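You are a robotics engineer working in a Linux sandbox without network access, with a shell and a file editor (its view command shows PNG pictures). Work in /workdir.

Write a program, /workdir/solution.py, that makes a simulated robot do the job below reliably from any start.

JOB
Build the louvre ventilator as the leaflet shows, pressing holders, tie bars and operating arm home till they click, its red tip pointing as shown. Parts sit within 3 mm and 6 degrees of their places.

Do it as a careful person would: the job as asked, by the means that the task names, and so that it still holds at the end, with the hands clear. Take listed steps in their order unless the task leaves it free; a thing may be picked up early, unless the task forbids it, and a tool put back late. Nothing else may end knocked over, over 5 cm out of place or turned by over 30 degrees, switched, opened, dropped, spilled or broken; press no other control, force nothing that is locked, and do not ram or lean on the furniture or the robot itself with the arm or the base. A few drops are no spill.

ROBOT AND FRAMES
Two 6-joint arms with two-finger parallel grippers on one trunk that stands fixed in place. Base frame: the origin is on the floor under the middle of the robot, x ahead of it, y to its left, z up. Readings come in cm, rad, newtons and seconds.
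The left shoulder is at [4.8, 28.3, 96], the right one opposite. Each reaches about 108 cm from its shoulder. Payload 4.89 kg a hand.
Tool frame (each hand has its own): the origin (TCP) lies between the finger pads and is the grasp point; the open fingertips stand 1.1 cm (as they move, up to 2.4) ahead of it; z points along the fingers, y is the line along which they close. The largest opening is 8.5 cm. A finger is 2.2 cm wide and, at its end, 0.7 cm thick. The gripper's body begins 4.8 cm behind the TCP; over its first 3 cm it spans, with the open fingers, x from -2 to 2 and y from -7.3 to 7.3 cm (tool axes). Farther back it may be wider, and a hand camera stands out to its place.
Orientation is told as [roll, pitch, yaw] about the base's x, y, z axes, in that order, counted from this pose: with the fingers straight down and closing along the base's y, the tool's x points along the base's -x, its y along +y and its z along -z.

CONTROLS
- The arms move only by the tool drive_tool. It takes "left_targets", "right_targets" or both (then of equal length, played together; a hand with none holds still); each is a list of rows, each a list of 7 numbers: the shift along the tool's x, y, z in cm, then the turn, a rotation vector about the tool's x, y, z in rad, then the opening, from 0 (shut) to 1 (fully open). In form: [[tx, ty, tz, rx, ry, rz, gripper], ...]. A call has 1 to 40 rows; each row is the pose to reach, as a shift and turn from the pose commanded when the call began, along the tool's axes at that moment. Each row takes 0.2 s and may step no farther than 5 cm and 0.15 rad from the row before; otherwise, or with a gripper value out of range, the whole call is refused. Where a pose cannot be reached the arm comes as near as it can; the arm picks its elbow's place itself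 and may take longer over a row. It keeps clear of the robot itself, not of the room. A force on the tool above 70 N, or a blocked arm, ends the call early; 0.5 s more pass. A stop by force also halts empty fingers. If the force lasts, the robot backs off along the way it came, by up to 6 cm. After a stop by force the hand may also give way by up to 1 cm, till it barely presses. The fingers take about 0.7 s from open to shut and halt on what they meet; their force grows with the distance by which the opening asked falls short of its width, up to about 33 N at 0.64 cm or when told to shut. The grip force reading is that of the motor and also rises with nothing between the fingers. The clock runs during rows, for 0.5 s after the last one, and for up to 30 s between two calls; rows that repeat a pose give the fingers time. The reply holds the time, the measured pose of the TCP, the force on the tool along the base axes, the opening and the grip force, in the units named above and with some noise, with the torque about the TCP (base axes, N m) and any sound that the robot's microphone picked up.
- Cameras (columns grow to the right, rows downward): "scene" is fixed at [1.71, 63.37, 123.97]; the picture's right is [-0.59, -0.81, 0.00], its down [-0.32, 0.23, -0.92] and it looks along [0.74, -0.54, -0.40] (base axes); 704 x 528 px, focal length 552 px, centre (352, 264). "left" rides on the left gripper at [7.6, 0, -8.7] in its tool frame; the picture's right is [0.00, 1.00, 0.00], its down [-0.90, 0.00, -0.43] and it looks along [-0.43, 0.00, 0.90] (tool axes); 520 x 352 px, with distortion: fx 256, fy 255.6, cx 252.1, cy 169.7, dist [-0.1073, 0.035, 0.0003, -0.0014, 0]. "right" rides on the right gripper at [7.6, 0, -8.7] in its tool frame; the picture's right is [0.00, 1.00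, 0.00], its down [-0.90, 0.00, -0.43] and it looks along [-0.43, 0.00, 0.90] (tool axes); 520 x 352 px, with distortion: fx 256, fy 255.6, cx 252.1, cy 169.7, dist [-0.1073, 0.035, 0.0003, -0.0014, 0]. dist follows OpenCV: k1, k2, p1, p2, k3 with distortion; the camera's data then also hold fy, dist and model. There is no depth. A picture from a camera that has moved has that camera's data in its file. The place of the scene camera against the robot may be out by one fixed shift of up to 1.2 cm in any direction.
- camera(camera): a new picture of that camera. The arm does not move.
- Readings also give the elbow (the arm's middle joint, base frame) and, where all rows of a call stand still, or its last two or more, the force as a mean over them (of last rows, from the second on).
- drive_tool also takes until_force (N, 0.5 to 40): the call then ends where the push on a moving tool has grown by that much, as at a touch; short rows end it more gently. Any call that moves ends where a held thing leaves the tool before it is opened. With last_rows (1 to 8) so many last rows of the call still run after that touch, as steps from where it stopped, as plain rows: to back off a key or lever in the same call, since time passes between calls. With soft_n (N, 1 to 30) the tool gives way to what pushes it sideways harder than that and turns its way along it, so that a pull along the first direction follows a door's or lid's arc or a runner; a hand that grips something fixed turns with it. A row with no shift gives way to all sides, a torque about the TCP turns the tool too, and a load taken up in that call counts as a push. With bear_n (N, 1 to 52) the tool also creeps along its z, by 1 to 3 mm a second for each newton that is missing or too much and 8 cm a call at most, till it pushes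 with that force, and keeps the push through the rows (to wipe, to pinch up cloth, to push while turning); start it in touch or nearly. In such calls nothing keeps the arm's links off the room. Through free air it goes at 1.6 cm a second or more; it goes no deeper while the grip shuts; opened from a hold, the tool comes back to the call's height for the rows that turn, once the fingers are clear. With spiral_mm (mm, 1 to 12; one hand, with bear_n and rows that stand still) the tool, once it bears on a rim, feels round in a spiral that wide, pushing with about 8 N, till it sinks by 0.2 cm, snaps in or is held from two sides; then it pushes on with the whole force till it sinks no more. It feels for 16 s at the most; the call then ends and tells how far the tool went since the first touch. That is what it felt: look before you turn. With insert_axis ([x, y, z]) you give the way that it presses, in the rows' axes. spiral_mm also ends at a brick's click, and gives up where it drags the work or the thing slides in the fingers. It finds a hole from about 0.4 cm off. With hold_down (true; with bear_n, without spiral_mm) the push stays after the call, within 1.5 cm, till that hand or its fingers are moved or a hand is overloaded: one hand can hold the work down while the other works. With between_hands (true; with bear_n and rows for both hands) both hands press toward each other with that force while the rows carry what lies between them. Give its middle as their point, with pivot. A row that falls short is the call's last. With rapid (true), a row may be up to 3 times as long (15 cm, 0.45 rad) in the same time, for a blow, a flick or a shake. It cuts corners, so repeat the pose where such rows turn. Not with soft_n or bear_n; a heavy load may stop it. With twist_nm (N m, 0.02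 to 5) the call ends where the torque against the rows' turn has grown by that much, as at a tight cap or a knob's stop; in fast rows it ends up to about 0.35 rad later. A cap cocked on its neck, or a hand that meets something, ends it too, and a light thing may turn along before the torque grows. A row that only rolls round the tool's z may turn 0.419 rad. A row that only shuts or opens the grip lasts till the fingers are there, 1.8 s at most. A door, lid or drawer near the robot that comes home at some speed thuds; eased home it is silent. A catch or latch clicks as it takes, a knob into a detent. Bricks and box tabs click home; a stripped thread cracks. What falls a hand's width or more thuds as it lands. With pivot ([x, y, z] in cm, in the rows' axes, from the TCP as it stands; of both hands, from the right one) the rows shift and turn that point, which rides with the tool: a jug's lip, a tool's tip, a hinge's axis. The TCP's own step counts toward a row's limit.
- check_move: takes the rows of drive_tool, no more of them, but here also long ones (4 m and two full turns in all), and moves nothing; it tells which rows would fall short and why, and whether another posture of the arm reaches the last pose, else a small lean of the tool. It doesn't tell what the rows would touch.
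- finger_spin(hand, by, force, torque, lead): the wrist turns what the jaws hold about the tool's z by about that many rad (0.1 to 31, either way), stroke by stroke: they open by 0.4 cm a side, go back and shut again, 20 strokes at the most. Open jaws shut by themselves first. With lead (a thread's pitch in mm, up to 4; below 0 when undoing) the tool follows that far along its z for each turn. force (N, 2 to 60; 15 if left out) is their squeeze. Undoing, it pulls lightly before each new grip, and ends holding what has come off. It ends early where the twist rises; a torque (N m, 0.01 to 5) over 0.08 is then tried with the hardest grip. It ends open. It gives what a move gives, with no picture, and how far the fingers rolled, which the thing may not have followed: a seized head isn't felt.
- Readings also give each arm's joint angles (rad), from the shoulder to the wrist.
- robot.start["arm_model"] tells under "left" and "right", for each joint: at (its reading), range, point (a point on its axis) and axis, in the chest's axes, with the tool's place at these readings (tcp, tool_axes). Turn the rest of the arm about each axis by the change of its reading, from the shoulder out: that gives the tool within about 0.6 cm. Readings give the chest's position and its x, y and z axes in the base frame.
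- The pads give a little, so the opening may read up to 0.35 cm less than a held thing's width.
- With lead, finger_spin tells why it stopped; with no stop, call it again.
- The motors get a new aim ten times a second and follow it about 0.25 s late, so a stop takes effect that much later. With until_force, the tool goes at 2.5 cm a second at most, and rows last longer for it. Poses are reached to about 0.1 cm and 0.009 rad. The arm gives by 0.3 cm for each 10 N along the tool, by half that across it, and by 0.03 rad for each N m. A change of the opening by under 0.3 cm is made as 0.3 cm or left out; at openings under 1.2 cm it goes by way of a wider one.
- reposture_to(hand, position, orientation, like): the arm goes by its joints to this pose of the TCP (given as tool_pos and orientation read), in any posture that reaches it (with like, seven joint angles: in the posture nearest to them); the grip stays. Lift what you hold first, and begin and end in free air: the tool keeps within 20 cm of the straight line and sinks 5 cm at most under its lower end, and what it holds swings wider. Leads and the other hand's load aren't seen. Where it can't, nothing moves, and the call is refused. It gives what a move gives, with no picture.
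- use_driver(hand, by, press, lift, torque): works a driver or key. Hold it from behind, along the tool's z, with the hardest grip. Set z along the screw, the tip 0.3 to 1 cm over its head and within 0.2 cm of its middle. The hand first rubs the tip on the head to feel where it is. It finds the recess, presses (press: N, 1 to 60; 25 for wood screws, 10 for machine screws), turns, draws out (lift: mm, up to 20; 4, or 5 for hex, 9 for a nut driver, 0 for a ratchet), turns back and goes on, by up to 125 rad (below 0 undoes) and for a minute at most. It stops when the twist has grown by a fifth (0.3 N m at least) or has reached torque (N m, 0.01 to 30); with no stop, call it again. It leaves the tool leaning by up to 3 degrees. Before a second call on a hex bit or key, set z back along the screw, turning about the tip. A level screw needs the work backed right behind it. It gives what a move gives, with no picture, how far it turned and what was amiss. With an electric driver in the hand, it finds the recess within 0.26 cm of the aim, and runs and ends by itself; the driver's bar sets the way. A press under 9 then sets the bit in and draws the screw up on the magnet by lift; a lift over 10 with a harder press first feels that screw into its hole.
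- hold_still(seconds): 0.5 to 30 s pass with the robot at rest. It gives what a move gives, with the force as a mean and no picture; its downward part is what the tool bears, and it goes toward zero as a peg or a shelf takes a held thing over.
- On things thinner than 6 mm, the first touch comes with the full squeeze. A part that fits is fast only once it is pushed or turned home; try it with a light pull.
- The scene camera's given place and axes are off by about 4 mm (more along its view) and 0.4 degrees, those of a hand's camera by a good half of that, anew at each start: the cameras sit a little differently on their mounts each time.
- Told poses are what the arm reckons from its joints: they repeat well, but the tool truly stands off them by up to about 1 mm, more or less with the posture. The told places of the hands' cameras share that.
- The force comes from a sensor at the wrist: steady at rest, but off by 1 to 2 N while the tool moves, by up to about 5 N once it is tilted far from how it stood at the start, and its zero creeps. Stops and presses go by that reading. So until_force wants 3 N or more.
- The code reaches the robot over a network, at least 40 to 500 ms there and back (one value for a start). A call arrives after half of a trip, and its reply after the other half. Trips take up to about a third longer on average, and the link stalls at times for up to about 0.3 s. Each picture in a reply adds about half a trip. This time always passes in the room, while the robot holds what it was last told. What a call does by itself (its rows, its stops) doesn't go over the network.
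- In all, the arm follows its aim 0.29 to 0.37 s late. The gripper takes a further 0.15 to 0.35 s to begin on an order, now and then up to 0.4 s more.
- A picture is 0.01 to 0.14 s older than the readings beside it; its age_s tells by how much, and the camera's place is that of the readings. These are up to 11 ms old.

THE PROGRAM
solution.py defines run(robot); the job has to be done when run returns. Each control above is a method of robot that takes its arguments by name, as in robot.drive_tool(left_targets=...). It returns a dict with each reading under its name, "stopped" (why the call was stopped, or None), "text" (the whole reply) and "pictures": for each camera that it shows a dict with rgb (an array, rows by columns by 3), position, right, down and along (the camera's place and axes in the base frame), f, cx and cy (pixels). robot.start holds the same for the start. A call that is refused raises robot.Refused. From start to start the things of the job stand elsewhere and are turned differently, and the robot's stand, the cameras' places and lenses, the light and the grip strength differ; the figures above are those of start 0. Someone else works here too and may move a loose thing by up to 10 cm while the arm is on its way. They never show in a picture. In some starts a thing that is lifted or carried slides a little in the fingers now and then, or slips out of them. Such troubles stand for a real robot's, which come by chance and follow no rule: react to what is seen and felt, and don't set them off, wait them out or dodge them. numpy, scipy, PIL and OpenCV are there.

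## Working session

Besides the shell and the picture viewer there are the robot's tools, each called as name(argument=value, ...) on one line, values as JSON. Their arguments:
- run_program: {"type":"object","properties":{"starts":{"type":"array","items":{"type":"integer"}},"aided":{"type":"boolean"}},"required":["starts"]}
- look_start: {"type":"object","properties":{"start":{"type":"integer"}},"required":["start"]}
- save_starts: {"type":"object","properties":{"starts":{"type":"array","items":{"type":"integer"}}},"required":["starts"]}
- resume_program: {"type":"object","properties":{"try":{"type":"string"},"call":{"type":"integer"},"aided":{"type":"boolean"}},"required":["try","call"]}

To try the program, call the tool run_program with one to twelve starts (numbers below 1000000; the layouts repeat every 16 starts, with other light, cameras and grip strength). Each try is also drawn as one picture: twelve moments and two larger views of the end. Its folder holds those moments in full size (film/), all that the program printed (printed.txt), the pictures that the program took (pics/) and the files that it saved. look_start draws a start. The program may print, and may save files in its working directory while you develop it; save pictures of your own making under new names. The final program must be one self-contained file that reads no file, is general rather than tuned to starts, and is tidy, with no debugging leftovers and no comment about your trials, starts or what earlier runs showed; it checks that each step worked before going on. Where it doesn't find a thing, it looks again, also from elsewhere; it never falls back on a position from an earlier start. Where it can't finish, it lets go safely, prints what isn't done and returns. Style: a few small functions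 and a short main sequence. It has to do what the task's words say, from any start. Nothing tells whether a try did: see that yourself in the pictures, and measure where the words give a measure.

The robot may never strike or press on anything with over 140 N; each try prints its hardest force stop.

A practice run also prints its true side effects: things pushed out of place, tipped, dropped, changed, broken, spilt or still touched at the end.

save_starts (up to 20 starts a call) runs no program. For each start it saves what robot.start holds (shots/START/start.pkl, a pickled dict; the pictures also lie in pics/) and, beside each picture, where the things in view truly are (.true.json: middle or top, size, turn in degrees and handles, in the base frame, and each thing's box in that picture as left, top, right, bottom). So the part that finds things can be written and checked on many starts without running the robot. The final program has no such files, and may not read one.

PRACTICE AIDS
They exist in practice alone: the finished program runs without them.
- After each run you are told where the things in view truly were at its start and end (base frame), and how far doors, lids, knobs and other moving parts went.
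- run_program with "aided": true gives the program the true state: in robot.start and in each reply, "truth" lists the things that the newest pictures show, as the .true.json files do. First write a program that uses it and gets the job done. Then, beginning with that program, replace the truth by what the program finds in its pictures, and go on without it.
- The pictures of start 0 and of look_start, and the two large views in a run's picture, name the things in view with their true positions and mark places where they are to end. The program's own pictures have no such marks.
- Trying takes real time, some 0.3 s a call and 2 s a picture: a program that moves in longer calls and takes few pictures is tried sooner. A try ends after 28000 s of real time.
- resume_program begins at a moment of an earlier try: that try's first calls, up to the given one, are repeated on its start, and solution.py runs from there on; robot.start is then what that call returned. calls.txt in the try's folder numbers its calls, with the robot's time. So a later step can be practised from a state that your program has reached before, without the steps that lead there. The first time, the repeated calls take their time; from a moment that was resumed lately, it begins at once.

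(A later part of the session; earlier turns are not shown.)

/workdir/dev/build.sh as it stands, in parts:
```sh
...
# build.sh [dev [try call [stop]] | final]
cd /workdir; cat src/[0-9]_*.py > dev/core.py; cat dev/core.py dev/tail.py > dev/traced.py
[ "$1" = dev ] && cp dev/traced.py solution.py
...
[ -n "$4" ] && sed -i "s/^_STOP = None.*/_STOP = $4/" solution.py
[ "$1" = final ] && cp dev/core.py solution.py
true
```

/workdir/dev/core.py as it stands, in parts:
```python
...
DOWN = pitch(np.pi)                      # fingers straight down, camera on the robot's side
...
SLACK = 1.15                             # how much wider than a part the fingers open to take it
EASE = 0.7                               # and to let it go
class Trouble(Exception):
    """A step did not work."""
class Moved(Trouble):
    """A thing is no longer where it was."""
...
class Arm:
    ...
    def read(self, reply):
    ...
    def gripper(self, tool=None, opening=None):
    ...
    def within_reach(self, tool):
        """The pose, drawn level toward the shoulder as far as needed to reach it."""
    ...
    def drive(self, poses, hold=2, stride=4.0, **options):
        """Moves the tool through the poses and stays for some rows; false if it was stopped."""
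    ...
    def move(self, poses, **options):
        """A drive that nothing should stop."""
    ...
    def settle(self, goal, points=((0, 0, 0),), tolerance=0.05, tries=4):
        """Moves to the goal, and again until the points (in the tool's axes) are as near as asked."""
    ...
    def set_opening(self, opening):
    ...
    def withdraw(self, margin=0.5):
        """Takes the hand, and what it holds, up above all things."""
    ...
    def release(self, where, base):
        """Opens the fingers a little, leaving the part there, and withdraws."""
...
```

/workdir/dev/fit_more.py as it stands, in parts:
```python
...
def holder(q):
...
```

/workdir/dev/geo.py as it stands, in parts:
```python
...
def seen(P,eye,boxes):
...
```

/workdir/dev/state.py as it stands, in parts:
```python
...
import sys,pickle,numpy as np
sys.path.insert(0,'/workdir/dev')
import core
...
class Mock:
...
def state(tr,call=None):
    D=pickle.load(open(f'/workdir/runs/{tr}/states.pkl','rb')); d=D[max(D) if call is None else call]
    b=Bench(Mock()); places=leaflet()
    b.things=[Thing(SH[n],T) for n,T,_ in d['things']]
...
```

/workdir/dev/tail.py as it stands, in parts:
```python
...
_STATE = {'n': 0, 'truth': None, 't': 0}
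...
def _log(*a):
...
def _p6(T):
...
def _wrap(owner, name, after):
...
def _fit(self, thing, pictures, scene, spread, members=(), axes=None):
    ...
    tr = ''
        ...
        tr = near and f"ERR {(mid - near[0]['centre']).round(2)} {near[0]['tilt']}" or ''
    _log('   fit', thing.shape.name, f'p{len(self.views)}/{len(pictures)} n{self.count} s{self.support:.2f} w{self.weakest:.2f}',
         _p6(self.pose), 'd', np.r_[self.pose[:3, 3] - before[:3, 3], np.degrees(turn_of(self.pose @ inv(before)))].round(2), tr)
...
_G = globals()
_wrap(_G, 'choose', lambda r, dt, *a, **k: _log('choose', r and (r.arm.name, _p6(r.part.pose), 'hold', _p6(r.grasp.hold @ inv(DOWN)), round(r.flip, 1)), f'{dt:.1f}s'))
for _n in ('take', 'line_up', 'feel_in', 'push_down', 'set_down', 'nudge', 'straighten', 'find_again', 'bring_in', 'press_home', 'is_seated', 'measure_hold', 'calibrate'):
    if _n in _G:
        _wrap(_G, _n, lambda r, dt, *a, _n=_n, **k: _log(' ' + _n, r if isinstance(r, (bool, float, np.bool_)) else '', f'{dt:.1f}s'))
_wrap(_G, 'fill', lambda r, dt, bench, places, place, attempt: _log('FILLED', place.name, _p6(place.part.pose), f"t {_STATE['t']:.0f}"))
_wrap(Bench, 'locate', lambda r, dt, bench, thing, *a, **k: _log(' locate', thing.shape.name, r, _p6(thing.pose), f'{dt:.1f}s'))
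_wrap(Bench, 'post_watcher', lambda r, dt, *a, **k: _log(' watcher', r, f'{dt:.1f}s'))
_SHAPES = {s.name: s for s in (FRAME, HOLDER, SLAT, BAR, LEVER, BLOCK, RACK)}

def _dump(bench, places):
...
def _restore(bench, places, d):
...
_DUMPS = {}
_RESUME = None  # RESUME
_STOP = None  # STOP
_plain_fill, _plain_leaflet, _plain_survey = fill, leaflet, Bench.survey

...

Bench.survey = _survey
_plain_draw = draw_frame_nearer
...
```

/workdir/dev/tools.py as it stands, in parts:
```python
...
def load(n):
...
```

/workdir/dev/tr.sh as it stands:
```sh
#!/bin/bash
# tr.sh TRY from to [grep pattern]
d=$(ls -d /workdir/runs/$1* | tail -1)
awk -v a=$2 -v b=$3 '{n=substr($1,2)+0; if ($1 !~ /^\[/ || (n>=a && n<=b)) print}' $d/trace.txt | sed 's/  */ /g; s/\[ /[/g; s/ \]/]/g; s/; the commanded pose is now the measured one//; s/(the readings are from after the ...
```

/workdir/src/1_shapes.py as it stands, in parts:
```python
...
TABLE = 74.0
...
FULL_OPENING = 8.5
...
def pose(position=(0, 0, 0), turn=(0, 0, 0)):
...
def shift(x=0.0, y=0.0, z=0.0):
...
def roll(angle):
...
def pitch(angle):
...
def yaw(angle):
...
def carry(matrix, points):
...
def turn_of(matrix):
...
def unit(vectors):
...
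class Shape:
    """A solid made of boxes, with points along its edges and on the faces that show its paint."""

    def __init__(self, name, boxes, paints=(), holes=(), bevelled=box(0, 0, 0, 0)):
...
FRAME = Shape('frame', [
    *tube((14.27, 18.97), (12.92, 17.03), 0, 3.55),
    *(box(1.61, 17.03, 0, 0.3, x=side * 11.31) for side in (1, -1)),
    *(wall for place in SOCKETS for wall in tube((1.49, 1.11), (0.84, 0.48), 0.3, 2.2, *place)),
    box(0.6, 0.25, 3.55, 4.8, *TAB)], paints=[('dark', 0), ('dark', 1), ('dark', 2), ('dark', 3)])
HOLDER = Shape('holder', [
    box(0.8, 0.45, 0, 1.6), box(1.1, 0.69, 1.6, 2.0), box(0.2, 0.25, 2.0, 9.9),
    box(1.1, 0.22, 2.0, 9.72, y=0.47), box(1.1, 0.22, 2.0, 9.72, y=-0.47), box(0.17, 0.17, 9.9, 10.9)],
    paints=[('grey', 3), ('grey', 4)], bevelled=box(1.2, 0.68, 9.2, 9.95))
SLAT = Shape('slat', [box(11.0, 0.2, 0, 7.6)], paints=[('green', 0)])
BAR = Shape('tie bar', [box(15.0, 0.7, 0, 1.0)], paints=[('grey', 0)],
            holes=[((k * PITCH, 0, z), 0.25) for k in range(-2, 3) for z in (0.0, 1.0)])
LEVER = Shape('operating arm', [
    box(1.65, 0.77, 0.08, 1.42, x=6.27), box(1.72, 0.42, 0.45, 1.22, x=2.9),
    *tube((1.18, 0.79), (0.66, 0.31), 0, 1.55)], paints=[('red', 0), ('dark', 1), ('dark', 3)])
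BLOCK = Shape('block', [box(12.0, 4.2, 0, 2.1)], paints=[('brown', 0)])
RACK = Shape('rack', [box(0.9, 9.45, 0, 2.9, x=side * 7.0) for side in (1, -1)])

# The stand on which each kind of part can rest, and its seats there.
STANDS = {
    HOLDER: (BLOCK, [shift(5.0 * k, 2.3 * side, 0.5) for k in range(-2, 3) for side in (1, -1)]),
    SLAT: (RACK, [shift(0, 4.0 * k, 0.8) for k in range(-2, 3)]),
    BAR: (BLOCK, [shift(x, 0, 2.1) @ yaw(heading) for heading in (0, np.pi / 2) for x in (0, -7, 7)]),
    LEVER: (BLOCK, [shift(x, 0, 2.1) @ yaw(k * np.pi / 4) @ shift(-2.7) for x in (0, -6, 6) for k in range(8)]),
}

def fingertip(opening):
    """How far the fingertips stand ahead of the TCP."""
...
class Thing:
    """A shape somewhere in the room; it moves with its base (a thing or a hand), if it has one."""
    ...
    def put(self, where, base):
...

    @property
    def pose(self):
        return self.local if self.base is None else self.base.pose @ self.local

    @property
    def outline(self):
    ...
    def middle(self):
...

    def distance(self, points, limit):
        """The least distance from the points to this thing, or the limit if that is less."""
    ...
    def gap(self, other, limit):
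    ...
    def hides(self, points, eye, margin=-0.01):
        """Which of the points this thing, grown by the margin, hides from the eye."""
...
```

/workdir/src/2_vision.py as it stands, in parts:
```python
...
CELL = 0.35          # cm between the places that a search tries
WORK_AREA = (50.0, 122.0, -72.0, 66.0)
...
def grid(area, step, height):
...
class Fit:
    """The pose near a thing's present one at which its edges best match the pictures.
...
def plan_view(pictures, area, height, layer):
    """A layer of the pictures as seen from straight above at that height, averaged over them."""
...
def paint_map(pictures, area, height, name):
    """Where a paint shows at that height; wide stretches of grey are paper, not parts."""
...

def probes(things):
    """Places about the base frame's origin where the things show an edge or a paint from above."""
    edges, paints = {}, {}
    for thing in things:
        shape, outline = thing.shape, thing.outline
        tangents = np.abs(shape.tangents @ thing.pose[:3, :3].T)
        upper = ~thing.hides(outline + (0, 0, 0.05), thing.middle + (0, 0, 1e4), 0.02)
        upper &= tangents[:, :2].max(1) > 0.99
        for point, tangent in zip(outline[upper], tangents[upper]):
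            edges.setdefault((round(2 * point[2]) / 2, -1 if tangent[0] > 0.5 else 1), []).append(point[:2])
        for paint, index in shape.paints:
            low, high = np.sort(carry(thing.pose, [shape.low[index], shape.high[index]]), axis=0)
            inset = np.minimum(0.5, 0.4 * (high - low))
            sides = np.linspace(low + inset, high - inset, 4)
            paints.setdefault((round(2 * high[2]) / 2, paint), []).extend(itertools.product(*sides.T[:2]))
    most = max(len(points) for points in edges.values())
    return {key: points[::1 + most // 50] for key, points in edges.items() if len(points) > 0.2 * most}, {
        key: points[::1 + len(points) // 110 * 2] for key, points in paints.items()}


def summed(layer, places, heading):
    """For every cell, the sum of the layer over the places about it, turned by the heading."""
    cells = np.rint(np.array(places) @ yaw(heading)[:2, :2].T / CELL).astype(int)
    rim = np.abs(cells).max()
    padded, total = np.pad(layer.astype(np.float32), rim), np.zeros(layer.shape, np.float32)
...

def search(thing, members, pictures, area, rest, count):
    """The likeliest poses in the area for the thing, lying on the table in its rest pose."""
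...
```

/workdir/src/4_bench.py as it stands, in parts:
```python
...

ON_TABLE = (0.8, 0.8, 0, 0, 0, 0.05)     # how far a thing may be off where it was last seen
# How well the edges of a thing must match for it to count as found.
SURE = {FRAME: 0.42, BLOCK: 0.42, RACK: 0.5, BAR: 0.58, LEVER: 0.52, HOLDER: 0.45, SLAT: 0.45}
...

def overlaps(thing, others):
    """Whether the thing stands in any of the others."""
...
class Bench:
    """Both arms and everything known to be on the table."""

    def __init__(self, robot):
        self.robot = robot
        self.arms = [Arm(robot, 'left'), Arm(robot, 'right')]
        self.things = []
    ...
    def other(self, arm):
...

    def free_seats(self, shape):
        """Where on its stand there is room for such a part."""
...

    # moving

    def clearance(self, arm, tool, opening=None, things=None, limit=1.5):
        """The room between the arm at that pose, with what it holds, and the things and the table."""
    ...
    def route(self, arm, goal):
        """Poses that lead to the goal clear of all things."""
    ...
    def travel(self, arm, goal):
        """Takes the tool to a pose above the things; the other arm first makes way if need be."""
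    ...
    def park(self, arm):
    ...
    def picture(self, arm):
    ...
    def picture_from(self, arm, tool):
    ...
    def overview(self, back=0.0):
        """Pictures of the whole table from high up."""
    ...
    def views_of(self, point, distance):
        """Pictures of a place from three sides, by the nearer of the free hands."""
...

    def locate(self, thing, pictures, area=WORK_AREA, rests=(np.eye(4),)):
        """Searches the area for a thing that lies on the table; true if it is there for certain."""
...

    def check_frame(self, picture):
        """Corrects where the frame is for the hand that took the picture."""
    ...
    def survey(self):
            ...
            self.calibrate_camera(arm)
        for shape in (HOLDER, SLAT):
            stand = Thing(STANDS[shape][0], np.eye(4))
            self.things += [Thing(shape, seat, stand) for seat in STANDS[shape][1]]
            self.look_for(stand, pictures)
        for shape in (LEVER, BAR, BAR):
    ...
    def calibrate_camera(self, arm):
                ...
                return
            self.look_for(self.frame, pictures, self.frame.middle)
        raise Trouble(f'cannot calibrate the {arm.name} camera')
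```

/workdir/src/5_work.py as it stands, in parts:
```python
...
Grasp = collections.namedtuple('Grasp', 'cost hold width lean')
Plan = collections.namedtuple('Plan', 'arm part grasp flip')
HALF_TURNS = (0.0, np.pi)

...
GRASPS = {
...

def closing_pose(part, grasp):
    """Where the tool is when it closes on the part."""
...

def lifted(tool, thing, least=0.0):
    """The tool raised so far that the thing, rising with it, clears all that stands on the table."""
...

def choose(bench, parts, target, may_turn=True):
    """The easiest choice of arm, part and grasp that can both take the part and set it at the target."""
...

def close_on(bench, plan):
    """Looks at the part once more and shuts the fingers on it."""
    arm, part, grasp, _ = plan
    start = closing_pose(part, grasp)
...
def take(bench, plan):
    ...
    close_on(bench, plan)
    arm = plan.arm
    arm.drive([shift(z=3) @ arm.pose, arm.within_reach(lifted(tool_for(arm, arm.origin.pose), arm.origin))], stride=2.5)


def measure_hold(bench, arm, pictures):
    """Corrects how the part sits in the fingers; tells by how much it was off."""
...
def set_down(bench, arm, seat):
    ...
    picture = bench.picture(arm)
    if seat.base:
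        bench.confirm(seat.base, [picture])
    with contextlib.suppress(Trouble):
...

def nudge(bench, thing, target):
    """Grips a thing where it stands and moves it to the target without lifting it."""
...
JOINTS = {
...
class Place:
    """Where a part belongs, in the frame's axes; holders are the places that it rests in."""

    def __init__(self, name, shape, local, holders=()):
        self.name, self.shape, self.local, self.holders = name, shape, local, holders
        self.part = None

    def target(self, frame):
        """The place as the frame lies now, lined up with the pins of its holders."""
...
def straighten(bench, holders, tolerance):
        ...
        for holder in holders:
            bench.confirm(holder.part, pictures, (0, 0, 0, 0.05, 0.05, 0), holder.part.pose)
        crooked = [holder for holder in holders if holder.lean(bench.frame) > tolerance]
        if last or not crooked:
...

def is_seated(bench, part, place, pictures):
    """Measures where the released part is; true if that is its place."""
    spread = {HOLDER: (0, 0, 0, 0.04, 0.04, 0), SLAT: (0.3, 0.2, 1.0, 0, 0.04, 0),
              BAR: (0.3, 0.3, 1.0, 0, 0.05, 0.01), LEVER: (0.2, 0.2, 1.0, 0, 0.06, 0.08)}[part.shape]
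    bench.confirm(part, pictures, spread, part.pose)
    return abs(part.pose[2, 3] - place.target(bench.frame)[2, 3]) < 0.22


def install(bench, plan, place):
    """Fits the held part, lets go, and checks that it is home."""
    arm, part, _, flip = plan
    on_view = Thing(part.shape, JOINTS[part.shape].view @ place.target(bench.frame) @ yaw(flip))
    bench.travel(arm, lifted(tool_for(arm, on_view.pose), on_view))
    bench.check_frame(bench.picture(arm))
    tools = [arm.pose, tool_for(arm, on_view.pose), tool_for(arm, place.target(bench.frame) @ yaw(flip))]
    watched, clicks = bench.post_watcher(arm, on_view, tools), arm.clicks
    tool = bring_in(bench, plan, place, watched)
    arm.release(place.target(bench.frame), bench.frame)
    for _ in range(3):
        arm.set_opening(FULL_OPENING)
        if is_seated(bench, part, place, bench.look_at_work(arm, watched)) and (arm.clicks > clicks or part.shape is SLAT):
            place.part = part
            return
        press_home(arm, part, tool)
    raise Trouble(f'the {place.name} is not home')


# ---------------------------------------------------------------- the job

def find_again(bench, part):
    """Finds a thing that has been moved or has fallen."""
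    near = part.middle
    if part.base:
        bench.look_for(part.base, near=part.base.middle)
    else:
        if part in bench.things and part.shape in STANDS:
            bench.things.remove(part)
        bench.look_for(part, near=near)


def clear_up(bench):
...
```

```bash
cd /workdir && cp -r src dev/src_v1 && dev/tr.sh 026_start31 631 660 "fit holder" 120 | head -12; python3 - <<'E'
import re
def sub(path, old, new, n=1):
    s=open(path).read(); assert s.count(old)>=1, (path, old[:60]); open(path,'w').write(s.replace(old,new) if n==0 else s.replace(old,new,n))
def cut(path, a, b, new):
    s=open(path).read(); i=s.index(a); j=s.index(b,i) if b else len(s); open(path,'w').write(s[:i]+new+s[j:])

# ---- shapes
p='src/1_shapes.py'
cut(p,'# The stand on which each kind','def fingertip','''

def lying(shape, turn):
    """The pose of a shape, turned so, that lies on a level top with its middle over the origin."""
    points = carry(turn, shape.points)
    return pose(-(points.min(0) + points.max(0) * (1, 1, 0)) / (2, 2, 1)) @ turn


# The ways in which each kind of part can lie with its length along x.
LYING = {shape: [lying(shape, roll(k * np.pi / 2) @ pitch(np.pi / 2 * (shape is HOLDER))) for k in quarter_turns]
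         for shape, quarter_turns in ((HOLDER, (1, 0)), (SLAT, (1,)), (BAR, (0, 1, 2)), (LEVER, (0, 1, 2)))}

# The seats in which each kind of part can rest on each stand.
SEATS = {
    (HOLDER, BLOCK): [shift(5.0 * k, 2.3 * side, 0.5) for k in range(-2, 3) for side in (1, -1)],
    (SLAT, RACK): [shift(0, 4.0 * k, 0.8) for k in range(-2, 3)],
    (BAR, BLOCK): [shift(x, 0, 2.1) @ yaw(heading) for heading in (0, np.pi / 2) for x in (0, -7, 7)],
    (BAR, RACK): [shift(0, y, 2.9) for y in (-6, 6)],
    (LEVER, BLOCK): [shift(x, 0, 2.1) @ yaw(k * np.pi / 4) @ shift(-2.7) for x in (0, -6, 6) for k in range(8)],
}


'''.lstrip('\n').join(['\n','']))
sub(p,'''    def distance(self, points, limit):''','''    @property
    def upright(self):
        return self.pose[2, 2] > 0.75

    def distance(self, points, limit):''')
sub(p,'''    """A solid made of boxes, with points along its edges and on the faces that show its paint."""
''','''    """A solid made of boxes, with points along its edges.

    paints name the colour of some of its boxes; holes are the middles and radii of round rims;
    within the box bevelled its edges are too soft to be seen.
    """
''')

# ---- vision
p='src/2_vision.py'
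cut(p,'def probes(things):','def summed(','''def probes(things):
    """Places about the origin, by height and kind, where the things show an edge or a paint from above."""
    edges, paints = collections.defaultdict(list), collections.defaultdict(list)
    for thing in things:
        shape, outline = thing.shape, thing.outline
        tangents = np.abs(shape.tangents @ thing.pose[:3, :3].T)
        upper = ~thing.hides(outline + (0, 0, 0.05), thing.middle + (0, 0, 1e4), 0.02)
        upper &= (tangents[:, 2] < 0.7) & (tangents[:, :2].min(1) < 0.1)
        for point, tangent in zip(outline[upper], tangents[upper]):
            edges[round(2 * point[2]) / 2, -1 if tangent[0] > 0.5 else 1].append(point[:2])
        up = np.abs(thing.pose[2, :3]).argmax()
        for paint, index in shape.paints:
            low, high = shape.low[index], shape.high[index]
            inset = np.minimum(0.5, 0.4 * (high - low))
            sides = list(np.linspace(low + inset, high - inset, 4).T)
            sides[up] = [high[up] if thing.pose[2, up] > 0 else low[up]]
            for point in carry(thing.pose, list(itertools.product(*sides))):
                paints[round(2 * point[2]) / 2, paint].append(point[:2])
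    most = max(len(points) for points in edges.values())
    return ({key: points[::1 + most // 50] for key, points in edges.items() if len(points) > 0.2 * most},
            {key: points[::1 + len(points) // 110 * 2] for key, points in paints.items()})


''')
cut(p,'def search(thing',None,'''def search(thing, members, pictures, area, rest):
    """The likeliest poses in the area for the thing, if it lies in that rest pose over the table."""
    before = thing.pose, thing.base
    thing.put(shift(z=TABLE) @ rest, None)
    edges, paints = probes([thing, *members])
    radius = norm(np.vstack([part.outline for part in (thing, *members)])[:, :2], axis=1).max()
    thing.put(*before)
    edge_maps = {height: plan_view(pictures, area, height, edge_layer) for height in {key[0] for key in edges}}
    paint_maps = {key: paint_map(pictures, area, *key) for key in paints}
    whole_turn = thing.shape in (LEVER, HOLDER) or abs(rest[2, 0]) > 0.01
    best = chosen = 0
    for heading in np.arange(0, np.pi * (1 + whole_turn), min(0.12, 0.55 / radius)):
        edge = sum(summed(sign * (edge_maps[height] * np.exp(-2j * heading)).real, places, heading)
                   for (height, sign), places in edges.items()) / sum(map(len, edges.values()))
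        score = 0.1 + np.maximum(edge, 0)
        for name in {key[1] for key in paints}:
            keys = [key for key in paints if key[1] == name]
            paint = sum(summed(paint_maps[key], paints[key], heading) for key in keys)
            score = score * paint / sum(len(paints[key]) for key in keys)
        best, chosen = np.maximum(best, score), np.where(score > best, heading, chosen)
    peaks = np.argwhere((best == ndimage.maximum_filter(best, 9)) & (best > 0.002))
    peaks = sorted(map(tuple, peaks), key=lambda cell: -best[cell])[:40]
    places = grid(area, CELL, TABLE)
    return [shift(*places[cell]) @ yaw(chosen[cell]) @ rest for cell in peaks]


def perches(shape):
    """How a fallen part may rest: its ends on the table, the block, the slats, the pins, or higher."""
    length = np.ptp(shape.points, axis=0).max()
    return [shift(z=low + rise / 2) @ pitch(np.arcsin(rise / length))
            for low in (0, 2.1, 10.2, 11.4) for rise in np.arange(0, min(16 - low, 0.6 * length), 1.2)]


''')

# ---- bench
p='src/4_bench.py'
sub(p,"ON_TABLE = (0.8, 0.8, 0, 0, 0, 0.05)     # how far a thing may be off where it was last seen\n","")
sub(p,'''def overlaps(thing, others):''','''def level_spread(thing, reach, turn):
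    """The spread of a fit that lets a thing slide and turn on what it rests on."""
    up = np.abs(thing.pose[2, :3]) > 0.75
    return (*(reach * ~up), *(turn * up))


def overlaps(thing, others):''')
sub(p,'''    def __init__(self, robot):
        self.robot = robot
''','''    def __init__(self, robot, places):
        self.robot, self.places = robot, places
''')
cut(p,'    def free_seats(','    # moving','''    def free_seats(self, part):
        """Where on the stands there is room for the part."""
        seats = (Thing(part.shape, stand.pose @ seat, stand) for stand in self.things
                 for seat in SEATS.get((part.shape, stand.shape), ()))
        return [seat for seat in seats
                if all(seat.gap(thing, 1) >= 1 for thing in self.things if thing not in (seat.base, part))]

''')
cut(p,'    def locate(','    def check_frame(','''    def locate(self, thing, pictures, area=WORK_AREA, astray=False):
        """Searches the area for a thing on the table, or for one astray in any rest; true if it is found."""
        members = self.members(thing)
        scene = [other for other in self.things if other is not thing and other not in members]
        before, fits = (thing.pose, thing.base), []
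        rests, ways = (perches(thing.shape), LYING[thing.shape][:2]) if astray else ([np.eye(4)], [np.eye(4)])
        length = np.ptp(thing.shape.points, axis=0).max()
        spread = (0.8 + 1.7 * (thing.shape in (BAR, RACK)), 0.8, 0.4 * astray, 0.1 * astray, 0.6 / length * astray, 1.2 / length)
        for rest in rests:
            candidates = search(thing, members, pictures, area, rest @ ways[0])
            free = (where for where in candidates if not overlaps(Thing(thing.shape, where), scene))
            for where, way in itertools.product(itertools.islice(free, 6), ways):
                thing.put(where @ inv(ways[0]) @ way, None)
                fits.append(Fit(thing, pictures, scene, spread, members, axes=where @ inv(ways[0])))
        best = max(fits, key=lambda fit: fit.support * (fit.count > 40), default=None)
        found = best is not None and best.count > 40 and best.support > SURE[thing.shape]
        thing.put(*((best.pose, None) if found else before))
        if found and thing.shape is FRAME and thing.pose[0, 0] < 0:
            thing.put(thing.pose @ yaw(np.pi), None)
        if found and thing not in self.things:
            self.things.append(thing)
        return found

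    def look_for(self, thing, pictures, area=WORK_AREA, astray=False):
        """Finds a thing in the pictures, or else in new ones of the whole table."""
        if not (self.locate(thing, pictures, area, astray)
                or any(self.locate(thing, self.overview(back), WORK_AREA, astray) for back in (3, 7))):
            raise Trouble(f'cannot find the {thing.shape.name}')

    def seen_seated(self, part, pictures):
        """Whether the part is in a free seat or in one of its places; if so, it is put there."""
        seats = self.free_seats(part) + [Thing(part.shape, place.target(self.frame), self.frame) for place in self.places
                                         if place.shape is part.shape and place.part in (None, part)]
        scene = [thing for thing in self.things if thing is not part]
        fits = [(Fit(seat, pictures, scene, (0.3, 0.3, 0.6, 0.03, 0.03, 0.02)), seat) for seat in seats]
        fit, seat = max(fits, key=lambda pair: pair[0].support * (pair[0].count > 100))
        if fit.count > 100 and fit.support > SURE[part.shape] + 0.1 and fit.weakest > SURE[part.shape]:
            part.put(fit.pose, seat.base)
            return True
        return False

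    def find_again(self, thing):
        """Finds a thing that has been moved or has fallen, and first what it stood on."""
        if thing.base:
            self.find_again(thing.base)
        x, y, _ = thing.middle
        half = 14 + np.ptp(thing.shape.points, axis=0).max() / 2
        pictures, is_part = self.views_of((x, y, TABLE + 3), 36), thing.shape in LYING
        if not (is_part and self.seen_seated(thing, pictures)):
            self.look_for(thing, pictures, (x - half, x + half, y - half, y + half), is_part)

    def confirm(self, thing, pictures, spread, axes=None):
        """Corrects where a thing is; the pictures must show it about there."""
        fit = Fit(thing, pictures, self.things, spread, self.members(thing), axes)
        if fit.count < 25 or fit.weakest < SURE[thing.shape] - 0.12:
            raise Moved(thing)
        thing.put(fit.pose, thing.base)

''')
sub(p,'''        for shape in (HOLDER, SLAT):
            stand = Thing(STANDS[shape][0], np.eye(4))
            self.things += [Thing(shape, seat, stand) for seat in STANDS[shape][1]]
''','''        for shape, stand in ((HOLDER, Thing(BLOCK, np.eye(4))), (SLAT, Thing(RACK, np.eye(4)))):
            self.things += [Thing(shape, seat, stand) for seat in SEATS[shape, stand.shape]]
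''')
sub(p,"self.look_for(self.frame, pictures, self.frame.middle)","self.find_again(self.frame)")

# ---- work
p='src/5_work.py'
sub(p,"Plan = collections.namedtuple('Plan', 'arm part grasp flip')\n","""# The arm that sets the part in with that grasp, turned by flip, and the arm and grasp that first take it.
Plan = collections.namedtuple('Plan', 'arm part grasp flip first_arm first_grasp')
""")
cut(p,'def closing_pose(','def lifted(','''def lying_grasps(part):
    """Ways to hold a part near either end, as it lies."""
    way = max(LYING[part.shape], key=lambda way: (part.pose @ inv(way))[2, 2])
    length, width, _ = np.ptp(carry(way, part.shape.points), axis=0)
    grasps = [low_grasp(abs(tilt) / 30, share * length, width, heading, tilt) for heading in HALF_TURNS
              for share in (0.35, -0.35) for tilt in (0, 25, -25, 40, -40, 55)]
    return [grasp._replace(hold=inv(way) @ grasp.hold) for grasp in grasps]


def closing_pose(part, grasp):
    """Where the tool is when it closes on the part."""
    foot = shift(grasp.hold[0, 3], 0, 0.5)
    return part.pose @ foot @ roll(grasp.lean) @ inv(foot) @ grasp.hold


''')
cut(p,'def choose(','def measure_hold(','''def meeting(plan):
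    """The part's pose when it is passed from hand to hand: both point down and toward each other."""
    first, second = plan.first_grasp.hold, plan.grasp.hold
    up, left = -unit(first[:3, 2] + second[:3, 2]), plan.arm.side * unit(first[:3, 2] - second[:3, 2])
    turned = pose(turn=Rotation.from_matrix([np.cross(left, up), left, up]).as_rotvec())
    where = shift(68, 0, 100) @ turned @ pose(-(first[:3, 3] + second[:3, 3]) / 2)
    return lifted(shift(z=2) @ where, Thing(plan.part.shape, where))


def can_pass(plan):
    """Whether both hands reach the part at their meeting, clear of each other and of the part."""
    part, hands = Thing(plan.part.shape, meeting(plan)), []
    for arm, grasp in ((plan.first_arm, plan.first_grasp), (plan.arm, plan.grasp)):
        tool = part.pose @ grasp.hold
        hands.append(arm.gripper(tool, grasp.width + 2 * SLACK))
        if min(arm.spare(tool), arm.spare(tool @ shift(z=-14))) < 2 or hands[-1].gap(part, 0.3) < 0.3:
            return False
    return hands[0].gap(hands[1], 0.8) >= 0.8


def ways_to_take(bench, part, arm, grasp):
    """The arms and grasps that get the part into that arm's grasp; one that is not upright is passed over."""
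    if part.upright:
        return [(arm, grasp)]
    return [(bench.other(arm), first) for first in lying_grasps(part)
            if -0.4 < first.hold[:3, 2] @ grasp.hold[:3, 2] < 0.5 and not grasp.lean]


def choose(bench, parts, target, may_turn=True):
    """The easiest choice of arm, part and grasp that can both take the part and set it at the target."""
    shape, options = parts[0].shape, []
    flips = HALF_TURNS if may_turn and shape is not LEVER else (0.0,)
    for arm, grasp, flip in itertools.product(bench.arms, GRASPS[shape], flips):
        placed = Thing(shape, target @ yaw(flip))
        end = placed.pose @ grasp.hold
        spare_at_end = spare_reach(arm, placed, end)
        for part in parts if spare_at_end > 0 else ():
            for first_arm, first in ways_to_take(bench, part, arm, grasp):
                start = closing_pose(part, first)
                spare = min(spare_at_end, spare_reach(first_arm, part, start))
                cost = (grasp.cost + first.cost) / 2 + 0.4 * max(0, 5 - spare)
                cost += 0.03 * norm(start[:3, 3] - first_arm.shoulder) + 0.3 * norm(turn_of(end @ inv(DOWN)))
                if spare > 0:
                    options.append((cost, Plan(arm, part, grasp, flip, first_arm, first), start, end))
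    for _, plan, start, end in sorted(options, key=lambda option: option[0]):
        others = [thing for thing in bench.things if thing is not plan.part]
        if ((plan.first_arm is plan.arm or can_pass(plan))
                and bench.clearance(plan.first_arm, shift(z=0.4) @ start, plan.first_grasp.width + SLACK, others) > 0.42
                and bench.clearance(plan.arm, shift(z=1.6 * (shape is LEVER)) @ end, plan.grasp.width + EASE, others) > 0.1):
            return plan
    return None


def look_again(bench, part, picture):
    """Makes sure that a thing, and what it stands on, is where it was."""
    if bench.frame in (part, part.base):
        bench.check_frame(picture)
        return
    if part.base:
        bench.confirm(part.base, [picture], level_spread(part.base, 0.8, 0.05))
    in_slot = part.base and part.shape in (HOLDER, SLAT)
    bench.confirm(part, [picture], level_spread(part, 0.3, 0.02) if in_slot else level_spread(part, 0.8, 0.08))


def grip(arm, part, grasp):
    """Shuts the fingers on the part, which must then be felt between them."""
    miss = inv(arm.pose) @ closing_pose(part, grasp)
    arm.set_opening(0)
    if abs(arm.width - grasp.width) > 0.3:
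        arm.set_opening(max(arm.width, grasp.width) + EASE)
        raise Moved(part, 'is not between the fingers')
    arm.part, arm.part_width, arm.origin = part, grasp.width, Thing(part.shape, part.pose, part.base)
    part.put(arm.pose @ pose(miss[:3, 3] * (1, 0, 1), turn_of(miss) * (0, 1, 0)) @ inv(grasp.hold), arm)


def close_on(bench, arm, part, grasp):
    """Looks at the part once more, comes down round it and grips it."""
    start = closing_pose(part, grasp)
    look_again(bench, part, bench.picture_from(arm, lifted(start, arm.gripper(start, 0), 4.0)))
    start = closing_pose(part, grasp)
    arm.opening = min(FULL_OPENING, grasp.width + SLACK)
    arm.move([shift(z=arm.pose[2, 3] - start[2, 3]) @ start], hold=4)
    if not arm.drive([shift(z=0.5) @ start], until_force=6) or arm.pose[2, 3] > start[2, 3] + 0.8:
        raise Moved(part, 'is in the way of the fingers')
    if part.shape in (BAR, LEVER):
        bench.confirm(part, [bench.picture(arm)], level_spread(part, 0.3, 0.02))
    arm.settle(closing_pose(part, grasp), tolerance=0.08, tries=3)
    grip(arm, part, grasp)


def pass_over(bench, plan):
    """Passes the part from the hand that took it to the other one."""
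    giver, taker, part = plan.first_arm, plan.arm, plan.part
    bench.park(taker)
    bench.travel(giver, tool_for(giver, meeting(plan)))
    tool = part.pose @ plan.grasp.hold
    taker.opening = min(FULL_OPENING, plan.grasp.width + 2 * SLACK)
    bench.travel(taker, tool @ shift(z=-14))
    try:
        taker.move([tool @ shift(z=-0.5)], until_force=6)
        taker.settle(tool, tolerance=0.08, tries=3)
        grip(taker, part, plan.grasp)
        giver.part, taker.origin = None, giver.origin
        giver.set_opening(min(FULL_OPENING, giver.width + 2 * SLACK))
    finally:
        for arm in (taker, giver):
            if not arm.part:
                arm.drive([arm.pose @ shift(z=-14)])
                bench.park(arm)


def take(bench, plan):
    """Grips the part, lifts it clear, and brings it into the hand that is to set it in."""
    arm = plan.first_arm
    close_on(bench, arm, plan.part, plan.first_grasp)
    arm.drive([shift(z=3) @ arm.pose, arm.within_reach(lifted(tool_for(arm, arm.origin.pose), arm.origin))], stride=2.5)
    if arm is not plan.arm:
        pass_over(bench, plan)


''')
sub(p,"bench.confirm(seat.base, [picture])","bench.confirm(seat.base, [picture], level_spread(seat.base, 0.8, 0.05))")
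sub(p,'''    if seat.base:
        bench.confirm(seat.base''','''    if seat.base:
        bench.confirm(seat.base''')
sub(p,'''def nudge(bench''','''def put_away(bench, arm):
    """Sets the held part down where it came from, or else in a free seat."""
    seats = [arm.origin] * (arm.origin.base is not bench.frame) + bench.free_seats(arm.part)
    for seat, flip in itertools.product(seats, HALF_TURNS):
        turned = Thing(seat.shape, seat.pose @ yaw(flip * seat.upright), seat.base)
        tool = tool_for(arm, turned.pose)
        if tool[2, 2] < -0.5 and spare_reach(arm, turned, tool) > 0 and bench.clearance(arm, shift(z=2.8) @ tool) > 0.3:
            return set_down(bench, arm, turned)
    raise Trouble(f'no room to set the {arm.part.shape.name} down')


def nudge(bench''')
sub(p,'''    close_on(bench, plan)
    arm = plan.arm
    goal''','''    arm = plan.arm
    close_on(bench, arm, thing, plan.grasp)
    goal''')
sub(p,"        self.part = None\n\n    def target","        self.chosen = self.part = None\n\n    def target")
sub(p,'''    """Where a part belongs, in the frame's axes; holders are the places that it rests in."""''','''    """Where a part belongs, in the frame's axes; holders are the places that it rests in.

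    chosen is the part that has been taken for it, part the same once it is home.
    """''')
sub(p,'''            bench.confirm(holder.part, pictures, (0, 0, 0, 0.05, 0.05, 0), holder.part.pose)
''','''            with contextlib.suppress(Moved):
                bench.confirm(holder.part, pictures, (0, 0, 0, 0.05, 0.05, 0), holder.part.pose)
''')
cut(p,'def is_seated(',None,'''def is_seated(bench, part, place, pictures):
    """Measures where the released part is; true if that is its place."""
    spread = {HOLDER: (0, 0, 0, 0.04, 0.04, 0), SLAT: (0.3, 0.2, 1.0, 0, 0.04, 0),
              BAR: (0.3, 0.3, 1.0, 0, 0.05, 0.01), LEVER: (0.2, 0.2, 1.0, 0, 0.06, 0.08)}[part.shape]
    bench.confirm(part, pictures, spread, part.pose)
    return abs(part.pose[2, 3] - place.target(bench.frame)[2, 3]) < 0.22


def lay_aside(bench, part):
    """Takes a part off the frame and sets it down on a stand."""
    for seat in bench.free_seats(part):
        plan = choose(bench, [part], seat.pose)
        if plan:
            take(bench, plan)
            return set_down(bench, plan.arm, Thing(seat.shape, seat.pose @ yaw(plan.flip), seat.base))
    raise Trouble(f'no room to set the {part.shape.name} down')


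def install(bench, plan, place):
    """Fits the held part, lets go, and checks that it is home."""
    arm, part = plan.arm, plan.part
    on_view = Thing(part.shape, JOINTS[part.shape].view @ place.target(bench.frame) @ yaw(plan.flip))
    bench.travel(arm, lifted(tool_for(arm, on_view.pose), on_view))
    bench.check_frame(bench.picture(arm))
    tools = [arm.pose, tool_for(arm, on_view.pose), tool_for(arm, place.target(bench.frame) @ yaw(plan.flip))]
    watched, clicks = bench.post_watcher(arm, on_view, tools), arm.clicks
    tool = bring_in(bench, plan, place, watched)
    arm.release(place.target(bench.frame), bench.frame)
    if arm.clicks == clicks:
        press_home(arm, part, tool)
    place.part = part if arm.clicks > clicks else None
    arm.set_opening(FULL_OPENING)
    seated = is_seated(bench, part, place, bench.look_at_work(arm, watched))
    if seated and part.shape is SLAT:
        place.part = part
    if place.part is None:
        lay_aside(bench, part)
        if seated and part.shape in (BAR, LEVER):
            part.put(part.pose @ inv(LYING[part.shape][0]) @ LYING[part.shape][2], part.base)
            raise Trouble(f'the {place.name} goes in without a click; it may be upside down')
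        raise Trouble(f'the {place.name} is not home')


# ---------------------------------------------------------------- the job

def clear_up(bench):
    """Takes the hands up, finds again what is missing, and puts away what a hand still holds."""
    for arm in bench.arms:
        arm.withdraw(0.5 + 2 * bool(arm.part))
    for thing in list(bench.missing):
        if thing.base not in bench.arms and all(thing is not place.part for place in bench.places):
            bench.find_again(thing)
        bench.missing.remove(thing)
    for arm in bench.arms:
        if arm.part:
            put_away(bench, arm)


def fetch(bench, place):
    """Takes a part for the place; if no hand can bring one there at once, by way of a stand."""
    target = place.target(bench.frame)
    parts = [place.chosen] if place.chosen else [
        thing for thing in bench.things if thing.shape is place.shape and thing.base is not bench.frame]
    plan = choose(bench, parts, target)
    for seat in () if plan else bench.free_seats(Thing(place.shape, target)):
        first = choose(bench, [seat], target) and choose(bench, parts, seat.pose)
        if first:
            place.chosen = first.part
            take(bench, first)
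            set_down(bench, first.arm, Thing(seat.shape, seat.pose @ yaw(first.flip), seat.base))
            plan = choose(bench, [first.part], target)
            break
    if plan is None:
        raise Trouble(f'no way to bring a part to the place of the {place.name}')
    place.chosen = plan.part
    take(bench, plan)
    return plan


def fill(bench, place, attempt):
    """Builds in the part for one place."""
    if place.part:
        return
    if place.chosen and place.chosen.gap(bench.frame, 12) < 12 and place.chosen.outline[:, 2].max() > TABLE + 9 and not (
            place.chosen.base and place.chosen.base is not bench.frame):
        lay_aside(bench, place.chosen)
    if place.holders:
        straighten(bench, place.holders, 0.12 - 0.01 * attempt)
    install(bench, fetch(bench, place), place)


def in_easy_reach(bench, place):
    placed = Thing(place.shape, place.target(bench.frame))
    return any(spare_reach(arm, placed, placed.pose @ grasp.hold) > 3.5
               for arm in bench.arms for grasp in GRASPS[place.shape])


def draw_frame_nearer(bench, attempt):
    """Slides the frame toward the robot if a place on it is hard to reach."""
    if not all(in_easy_reach(bench, place) for place in bench.places):
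        nudge(bench, bench.frame, shift(-4.3) @ bench.frame.pose)


def persist(bench, step, *arguments):
    """Carries out a step, and after a trouble clears up and begins it anew."""
    for attempt in range(7):
        try:
            clear_up(bench)
            return step(bench, *arguments, attempt)
        except Trouble as trouble:
            print(f'Trouble: {trouble}.')
            if isinstance(trouble, Moved) and trouble.thing not in bench.missing:
                bench.missing.append(trouble.thing)
    raise Trouble('it does not work')


def run(robot):
    bench = Bench(robot, leaflet())
    try:
        bench.survey()
        persist(bench, draw_frame_nearer)
        for place in bench.places:
            persist(bench, fill, place)
    except Trouble as trouble:
        print(f'Stopped: {trouble}. Not done:', ', '.join(place.name for place in bench.places if not place.part))
        bench.missing.clear()
        with contextlib.suppress(Trouble):
            clear_up(bench)
    for arm in bench.arms:
        with contextlib.suppress(Trouble):
            bench.park(arm)
''')
E
sed -n '/^RACK/,/^def fingertip/p' src/1_shapes.py | head -12
```

```text
[638] fit holder p2/3 n213 s0.47 w0.44 [71.37 23.59 74.6 -0.02 0.17 -0.07] d [0. -0. -0. -0.11 0.04 0.] ERR [-0.01 0.09 
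[638] fit holder p3/3 n254 s0.50 w0.43 [71.36 16.89 74.6 -0.03 0.14 -0.07] d [-0. 0. 0. -0.12 -0.11 0.] ERR [-0.02 0.09 
[638] fit holder p3/3 n151 s0.60 w0.31 [71.35 10.19 74.6 0.11 2.38 -0.06] d [0. 0. 0. -0.04 2. 0.01] ERR [0.18 0.08 -0.]
[652] fit holder p2/3 n210 s0.45 w0.42 [71.37 23.61 74.6 -0.13 0.15 -0.07] d [-0. 0. 0. -0.11 -0.02 0.] ERR [-0.02 0.13 
[652] fit holder p3/3 n254 s0.48 w0.43 [71.36 16.91 74.6 -0. 0.08 -0.07] d [-0. 0. -0. 0.03 -0.06 -0.] ERR [-0.03 0.11 -
[652] fit holder p3/3 n151 s0.59 w0.31 [71.35 10.21 74.6 0.09 2.25 -0.07] d [0. -0. 0. -0.05 1.87 0.01] ERR [0.17 0.11 -
RACK = Shape('rack', [box(0.9, 9.45, 0, 2.9, x=side * 7.0) for side in (1, -1)])


def lying(shape, turn):
    """The pose of a shape, turned so, that lies on a level top with its middle over the origin."""
    points = carry(turn, shape.points)
    return pose(-(points.min(0) + points.max(0) * (1, 1, 0)) / (2, 2, 1)) @ turn


# The ways in which each kind of part can lie with its length along x.
LYING = {shape: [lying(shape, roll(k * np.pi / 2) @ pitch(np.pi / 2 * (shape is HOLDER))) for k in quarter_turns]
         for shape, quarter_turns in ((HOLDER, (1, 0)), (SLAT, (1,)), (BAR, (0, 1, 2)), (LEVER, (0, 1, 2)))}
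```

```bash
cd /workdir && cat > dev/ed.py <<'E'
def sub(path, old, new, n=1):
    path='/workdir/'+path
    s=open(path).read(); assert s.count(old)>=1, (path, old[:60]); open(path,'w').write(s.replace(old,new) if n==0 else s.replace(old,new,n))
def cut(path, a, b, new):
    path='/workdir/'+path
    s=open(path).read(); i=s.index(a); j=s.index(b,i) if b else len(s); open(path,'w').write(s[:i]+new+s[j:])
S,V,A,B,W,T='src/1_shapes.py','src/2_vision.py','src/3_arms.py','src/4_bench.py','src/5_work.py','dev/tail.py'
E
cd dev && python3 - <<'E'
from ed import *
cut(W,"    if place.chosen and place.chosen.gap(","    if place.holders:\n        straighten",'''    if place.chosen and is_over(place.chosen, bench.frame):
        lay_aside(bench, place.chosen)
''')
sub(W,'def fill(','''def is_over(part, frame):
    return (np.abs(carry(inv(frame.pose), part.outline)) < FRAME.high.max(0))[:, :2].all(1).any()


def fill(''')
cut(W,"    for seat, flip in itertools.product(seats, HALF_TURNS):","    raise Trouble(f'no room to set the {arm.part",'''    for seat, flip in itertools.product(seats, flips_of(arm.part.shape)):
        turned = Thing(seat.shape, seat.pose @ yaw(flip), seat.base)
        hand = arm.gripper(tool_for(arm, turned.pose))
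        if (hand.pose[2, 2] < -0.5 and spare_reach(arm, turned, hand.pose) > 0
                and all(hand.gap(thing, 0.1) > 0 for thing in bench.things)):
            return set_down(bench, arm, turned)
''')
sub(W,"    flips = HALF_TURNS if may_turn and shape is not LEVER else (0.0,)\n","")
sub(W,"itertools.product(bench.arms, GRASPS[shape], flips):","itertools.product(bench.arms, GRASPS[shape], flips_of(shape) if may_turn else (0.0,)):")
sub(W,"def closing_pose(",'''def flips_of(shape):
    """The turns about the vertical that leave a part as it is."""
    return (0.0,) if shape is LEVER else HALF_TURNS


def closing_pose(''')
# tail
sub(T,"lambda r, dt, bench, places, place, attempt: _log('FILLED'","lambda r, dt, bench, place, attempt: _log('FILLED'")
sub(T,"'set_down', 'nudge', 'straighten', 'find_again',","'set_down', 'nudge', 'straighten', 'pass_over', 'lay_aside', 'put_away',")
sub(T,"round(r.flip, 1)), f","round(r.flip, 1), *((r.first_arm.name, _p6(r.part.pose @ r.first_grasp.hold @ inv(DOWN))) if r.first_arm is not r.arm else ())), f")
sub(T,"_SHAPES = {","_wrap(Bench, 'seen_seated', lambda r, dt, bench, thing, *a, **k: _log(' seen_seated', r, _p6(thing.pose), f'{dt:.1f}s'))\n_SHAPES = {")
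cut(T,"_plain_fill, _plain_leaflet","Bench.survey = _survey",'''_DROPS = []  # DROPS
_plain_fill, _plain_survey, _plain_install = fill, Bench.survey, install


def install(bench, plan, place):
    arm, part = plan.arm, plan.part
    if not _DROPS or _DROPS[0][0] != part.shape.name:
        return _plain_install(bench, plan, place)
    _, fraction, turn = _DROPS.pop(0)
    on_view = Thing(part.shape, JOINTS[part.shape].view @ place.target(bench.frame) @ yaw(plan.flip))
    way = bench.route(arm, arm.within_reach(lifted(tool_for(arm, on_view.pose), on_view)))
    bench.travel(arm, way[int(fraction * (len(way) - 1))])
    if turn:
        arm.drive([tool_for(arm, part.pose @ roll(np.radians(turn)))])
    _log('DROP', _p6(part.pose))
    arm.part = None
    part.put(part.pose, None)
    arm.set_opening(5.0)
    if turn:
        arm.drive([shift(z=5) @ pose(arm.pose[:3, 3]) @ DOWN])
    raise Moved(part, 'was dropped on purpose')


def fill(bench, place, attempt):
    if not place.part and not attempt:
        _DUMPS[_STATE['n']] = _dump(bench, bench.places)
    if place.part or _STOP is not None and bench.places.index(place) >= _STOP:
        return
    _plain_fill(bench, place, attempt)


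def _survey(bench):
    if _RESUME is None:
        return _plain_survey(bench)
    _STATE['n'] = _RESUME[1]
    _restore(bench, bench.places, _pickle.load(open(f'/workdir/runs/{_RESUME[0]}/states.pkl', 'rb'))[_RESUME[1]])


''')
sub(T,"    _log('   fit', thing.shape.name,","    if self.support > 0.5 or len(pictures) < 3 or thing.base: _log('   fit', thing.shape.name,")
sub('dev/build.sh','[ "$1" = final ]','[ -n "$5" ] && sed -i "s/^_DROPS = .*/_DROPS = $5/" solution.py\n[ "$1" = final ]')
sub('dev/state.py',"b=Bench(Mock()); places=leaflet()","places=leaflet(); b=Bench(Mock(),places)")
E
./build.sh; cat > a_.py <<'E'
from state import *
import time
for tr in ('026_start21','026_start20','026_start31','026_start22'):
  D=sorted(pickle.load(open(f'/workdir/runs/{tr}/states.pkl','rb'))); print(tr,D)
  for k,shape in ((0,HOLDER),(10,SLAT),(15,BAR),(17,LEVER)):
    if k>=len(D): continue
    b,places=state(tr,D[k]); pl=places[k]
    part=[t for t in b.things if t.shape is shape and t.base is not b.frame][0]
    for w,way in enumerate(LYING[shape]):
      if shape in(BAR,LEVER) and w==0: continue
      out=[]
      for h in (0.3,1.9,3.5):
        at=(*part.middle[:2],74) if shape in (BAR,LEVER) else (b.frame.middle[0],b.frame.middle[1]+0,74)
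        if shape is BAR and h==1.9: continue
        if shape in (HOLDER,SLAT): at=(75,-48 if shape is HOLDER else b.frame.middle[1],74)
        part.put(shift(*at)@yaw(h)@way,None); t0=time.time()
        T=pl.target(b.frame); p=choose(b,[part],T); via=''
        for seat in () if p else b.free_seats(part):
            p=choose(b,[seat],T) and choose(b,[part],seat.pose)
            if p: via='VIA'; break
        out.append((via+p.first_arm.name[0]+p.arm.name[0] if p else None,round(time.time()-t0)))
      print('  ',shape.name,w,out)
E
timeout 560 python3 a_.py
```

```text
026_start21 [40, 70, 101, 128, 155, 183, 211, 238, 265, 295, 322, 364, 408, 452, 495, 557, 594, 650]
   holder 0 [('rl', 0), ('rl', 0), ('rl', 0)]
   holder 1 [('rl', 0), ('rl', 0), ('rl', 0)]
   slat 0 [('lr', 2), ('rl', 1), ('rl', 2)]
   tie bar 1 [('rl', 1), (None, 9)]
   tie bar 2 [('rl', 1), (None, 3)]
   operating arm 1 [('rl', 0), ('lr', 0), ('rl', 0)]
   operating arm 2 [(None, 1), (None, 1), (None, 1)]
026_start20 [40, 71, 100, 129, 157, 185, 212, 239, 268, 295, 322, 382, 425, 475, 519, 564]
   holder 0 [(None, 1), (None, 1), ('rl', 0)]
   holder 1 [(None, 1), (None, 1), ('rl', 0)]
   slat 0 [('lr', 2), ('rl', 1), ('rl', 2)]
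   tie bar 1 [('rl', 1), ('rl', 1)]
   tie bar 2 [('rl', 0), ('rl', 0)]
026_start31 [55, 85, 116, 149, 179, 208, 239, 269, 296, 324, 352, 395, 440, 500, 545, 589, 631, 801]
   holder 0 [('rl', 0), ('rl', 0), ('rl', 0)]
   holder 1 [('rl', 0), ('rl', 0), ('rl', 0)]
   slat 0 [('rl', 1), (None, 5), ('lr', 1)]
   tie bar 1 [('rl', 0), ('rl', 0)]
   tie bar 2 [('rl', 0), ('rl', 0)]
   operating arm 1 [('rl', 0), ('lr', 0), ('rl', 0)]
   operating arm 2 [(None, 1), (None, 1), (None, 0)]
026_start22 [51, 80, 111, 142, 173, 203, 233, 265, 293, 321, 348, 390, 434, 496, 540, 606, 663, 733]
   holder 0 [('rl', 0), ('rl', 0), ('rl', 0)]
   holder 1 [('rl', 0), ('rl', 0), ('rl', 0)]
   slat 0 [('rl', 1), ('rl', 1), ('rl', 1)]
   tie bar 1 [('rl', 1), ('rl', 1)]
   tie bar 2 [('rl', 0), ('rl', 0)]
   operating arm 1 [(None, 3), ('lr', 0), ('rl', 0)]
   operating arm 2 [(None, 1), (None, 1), (None, 1)]
```

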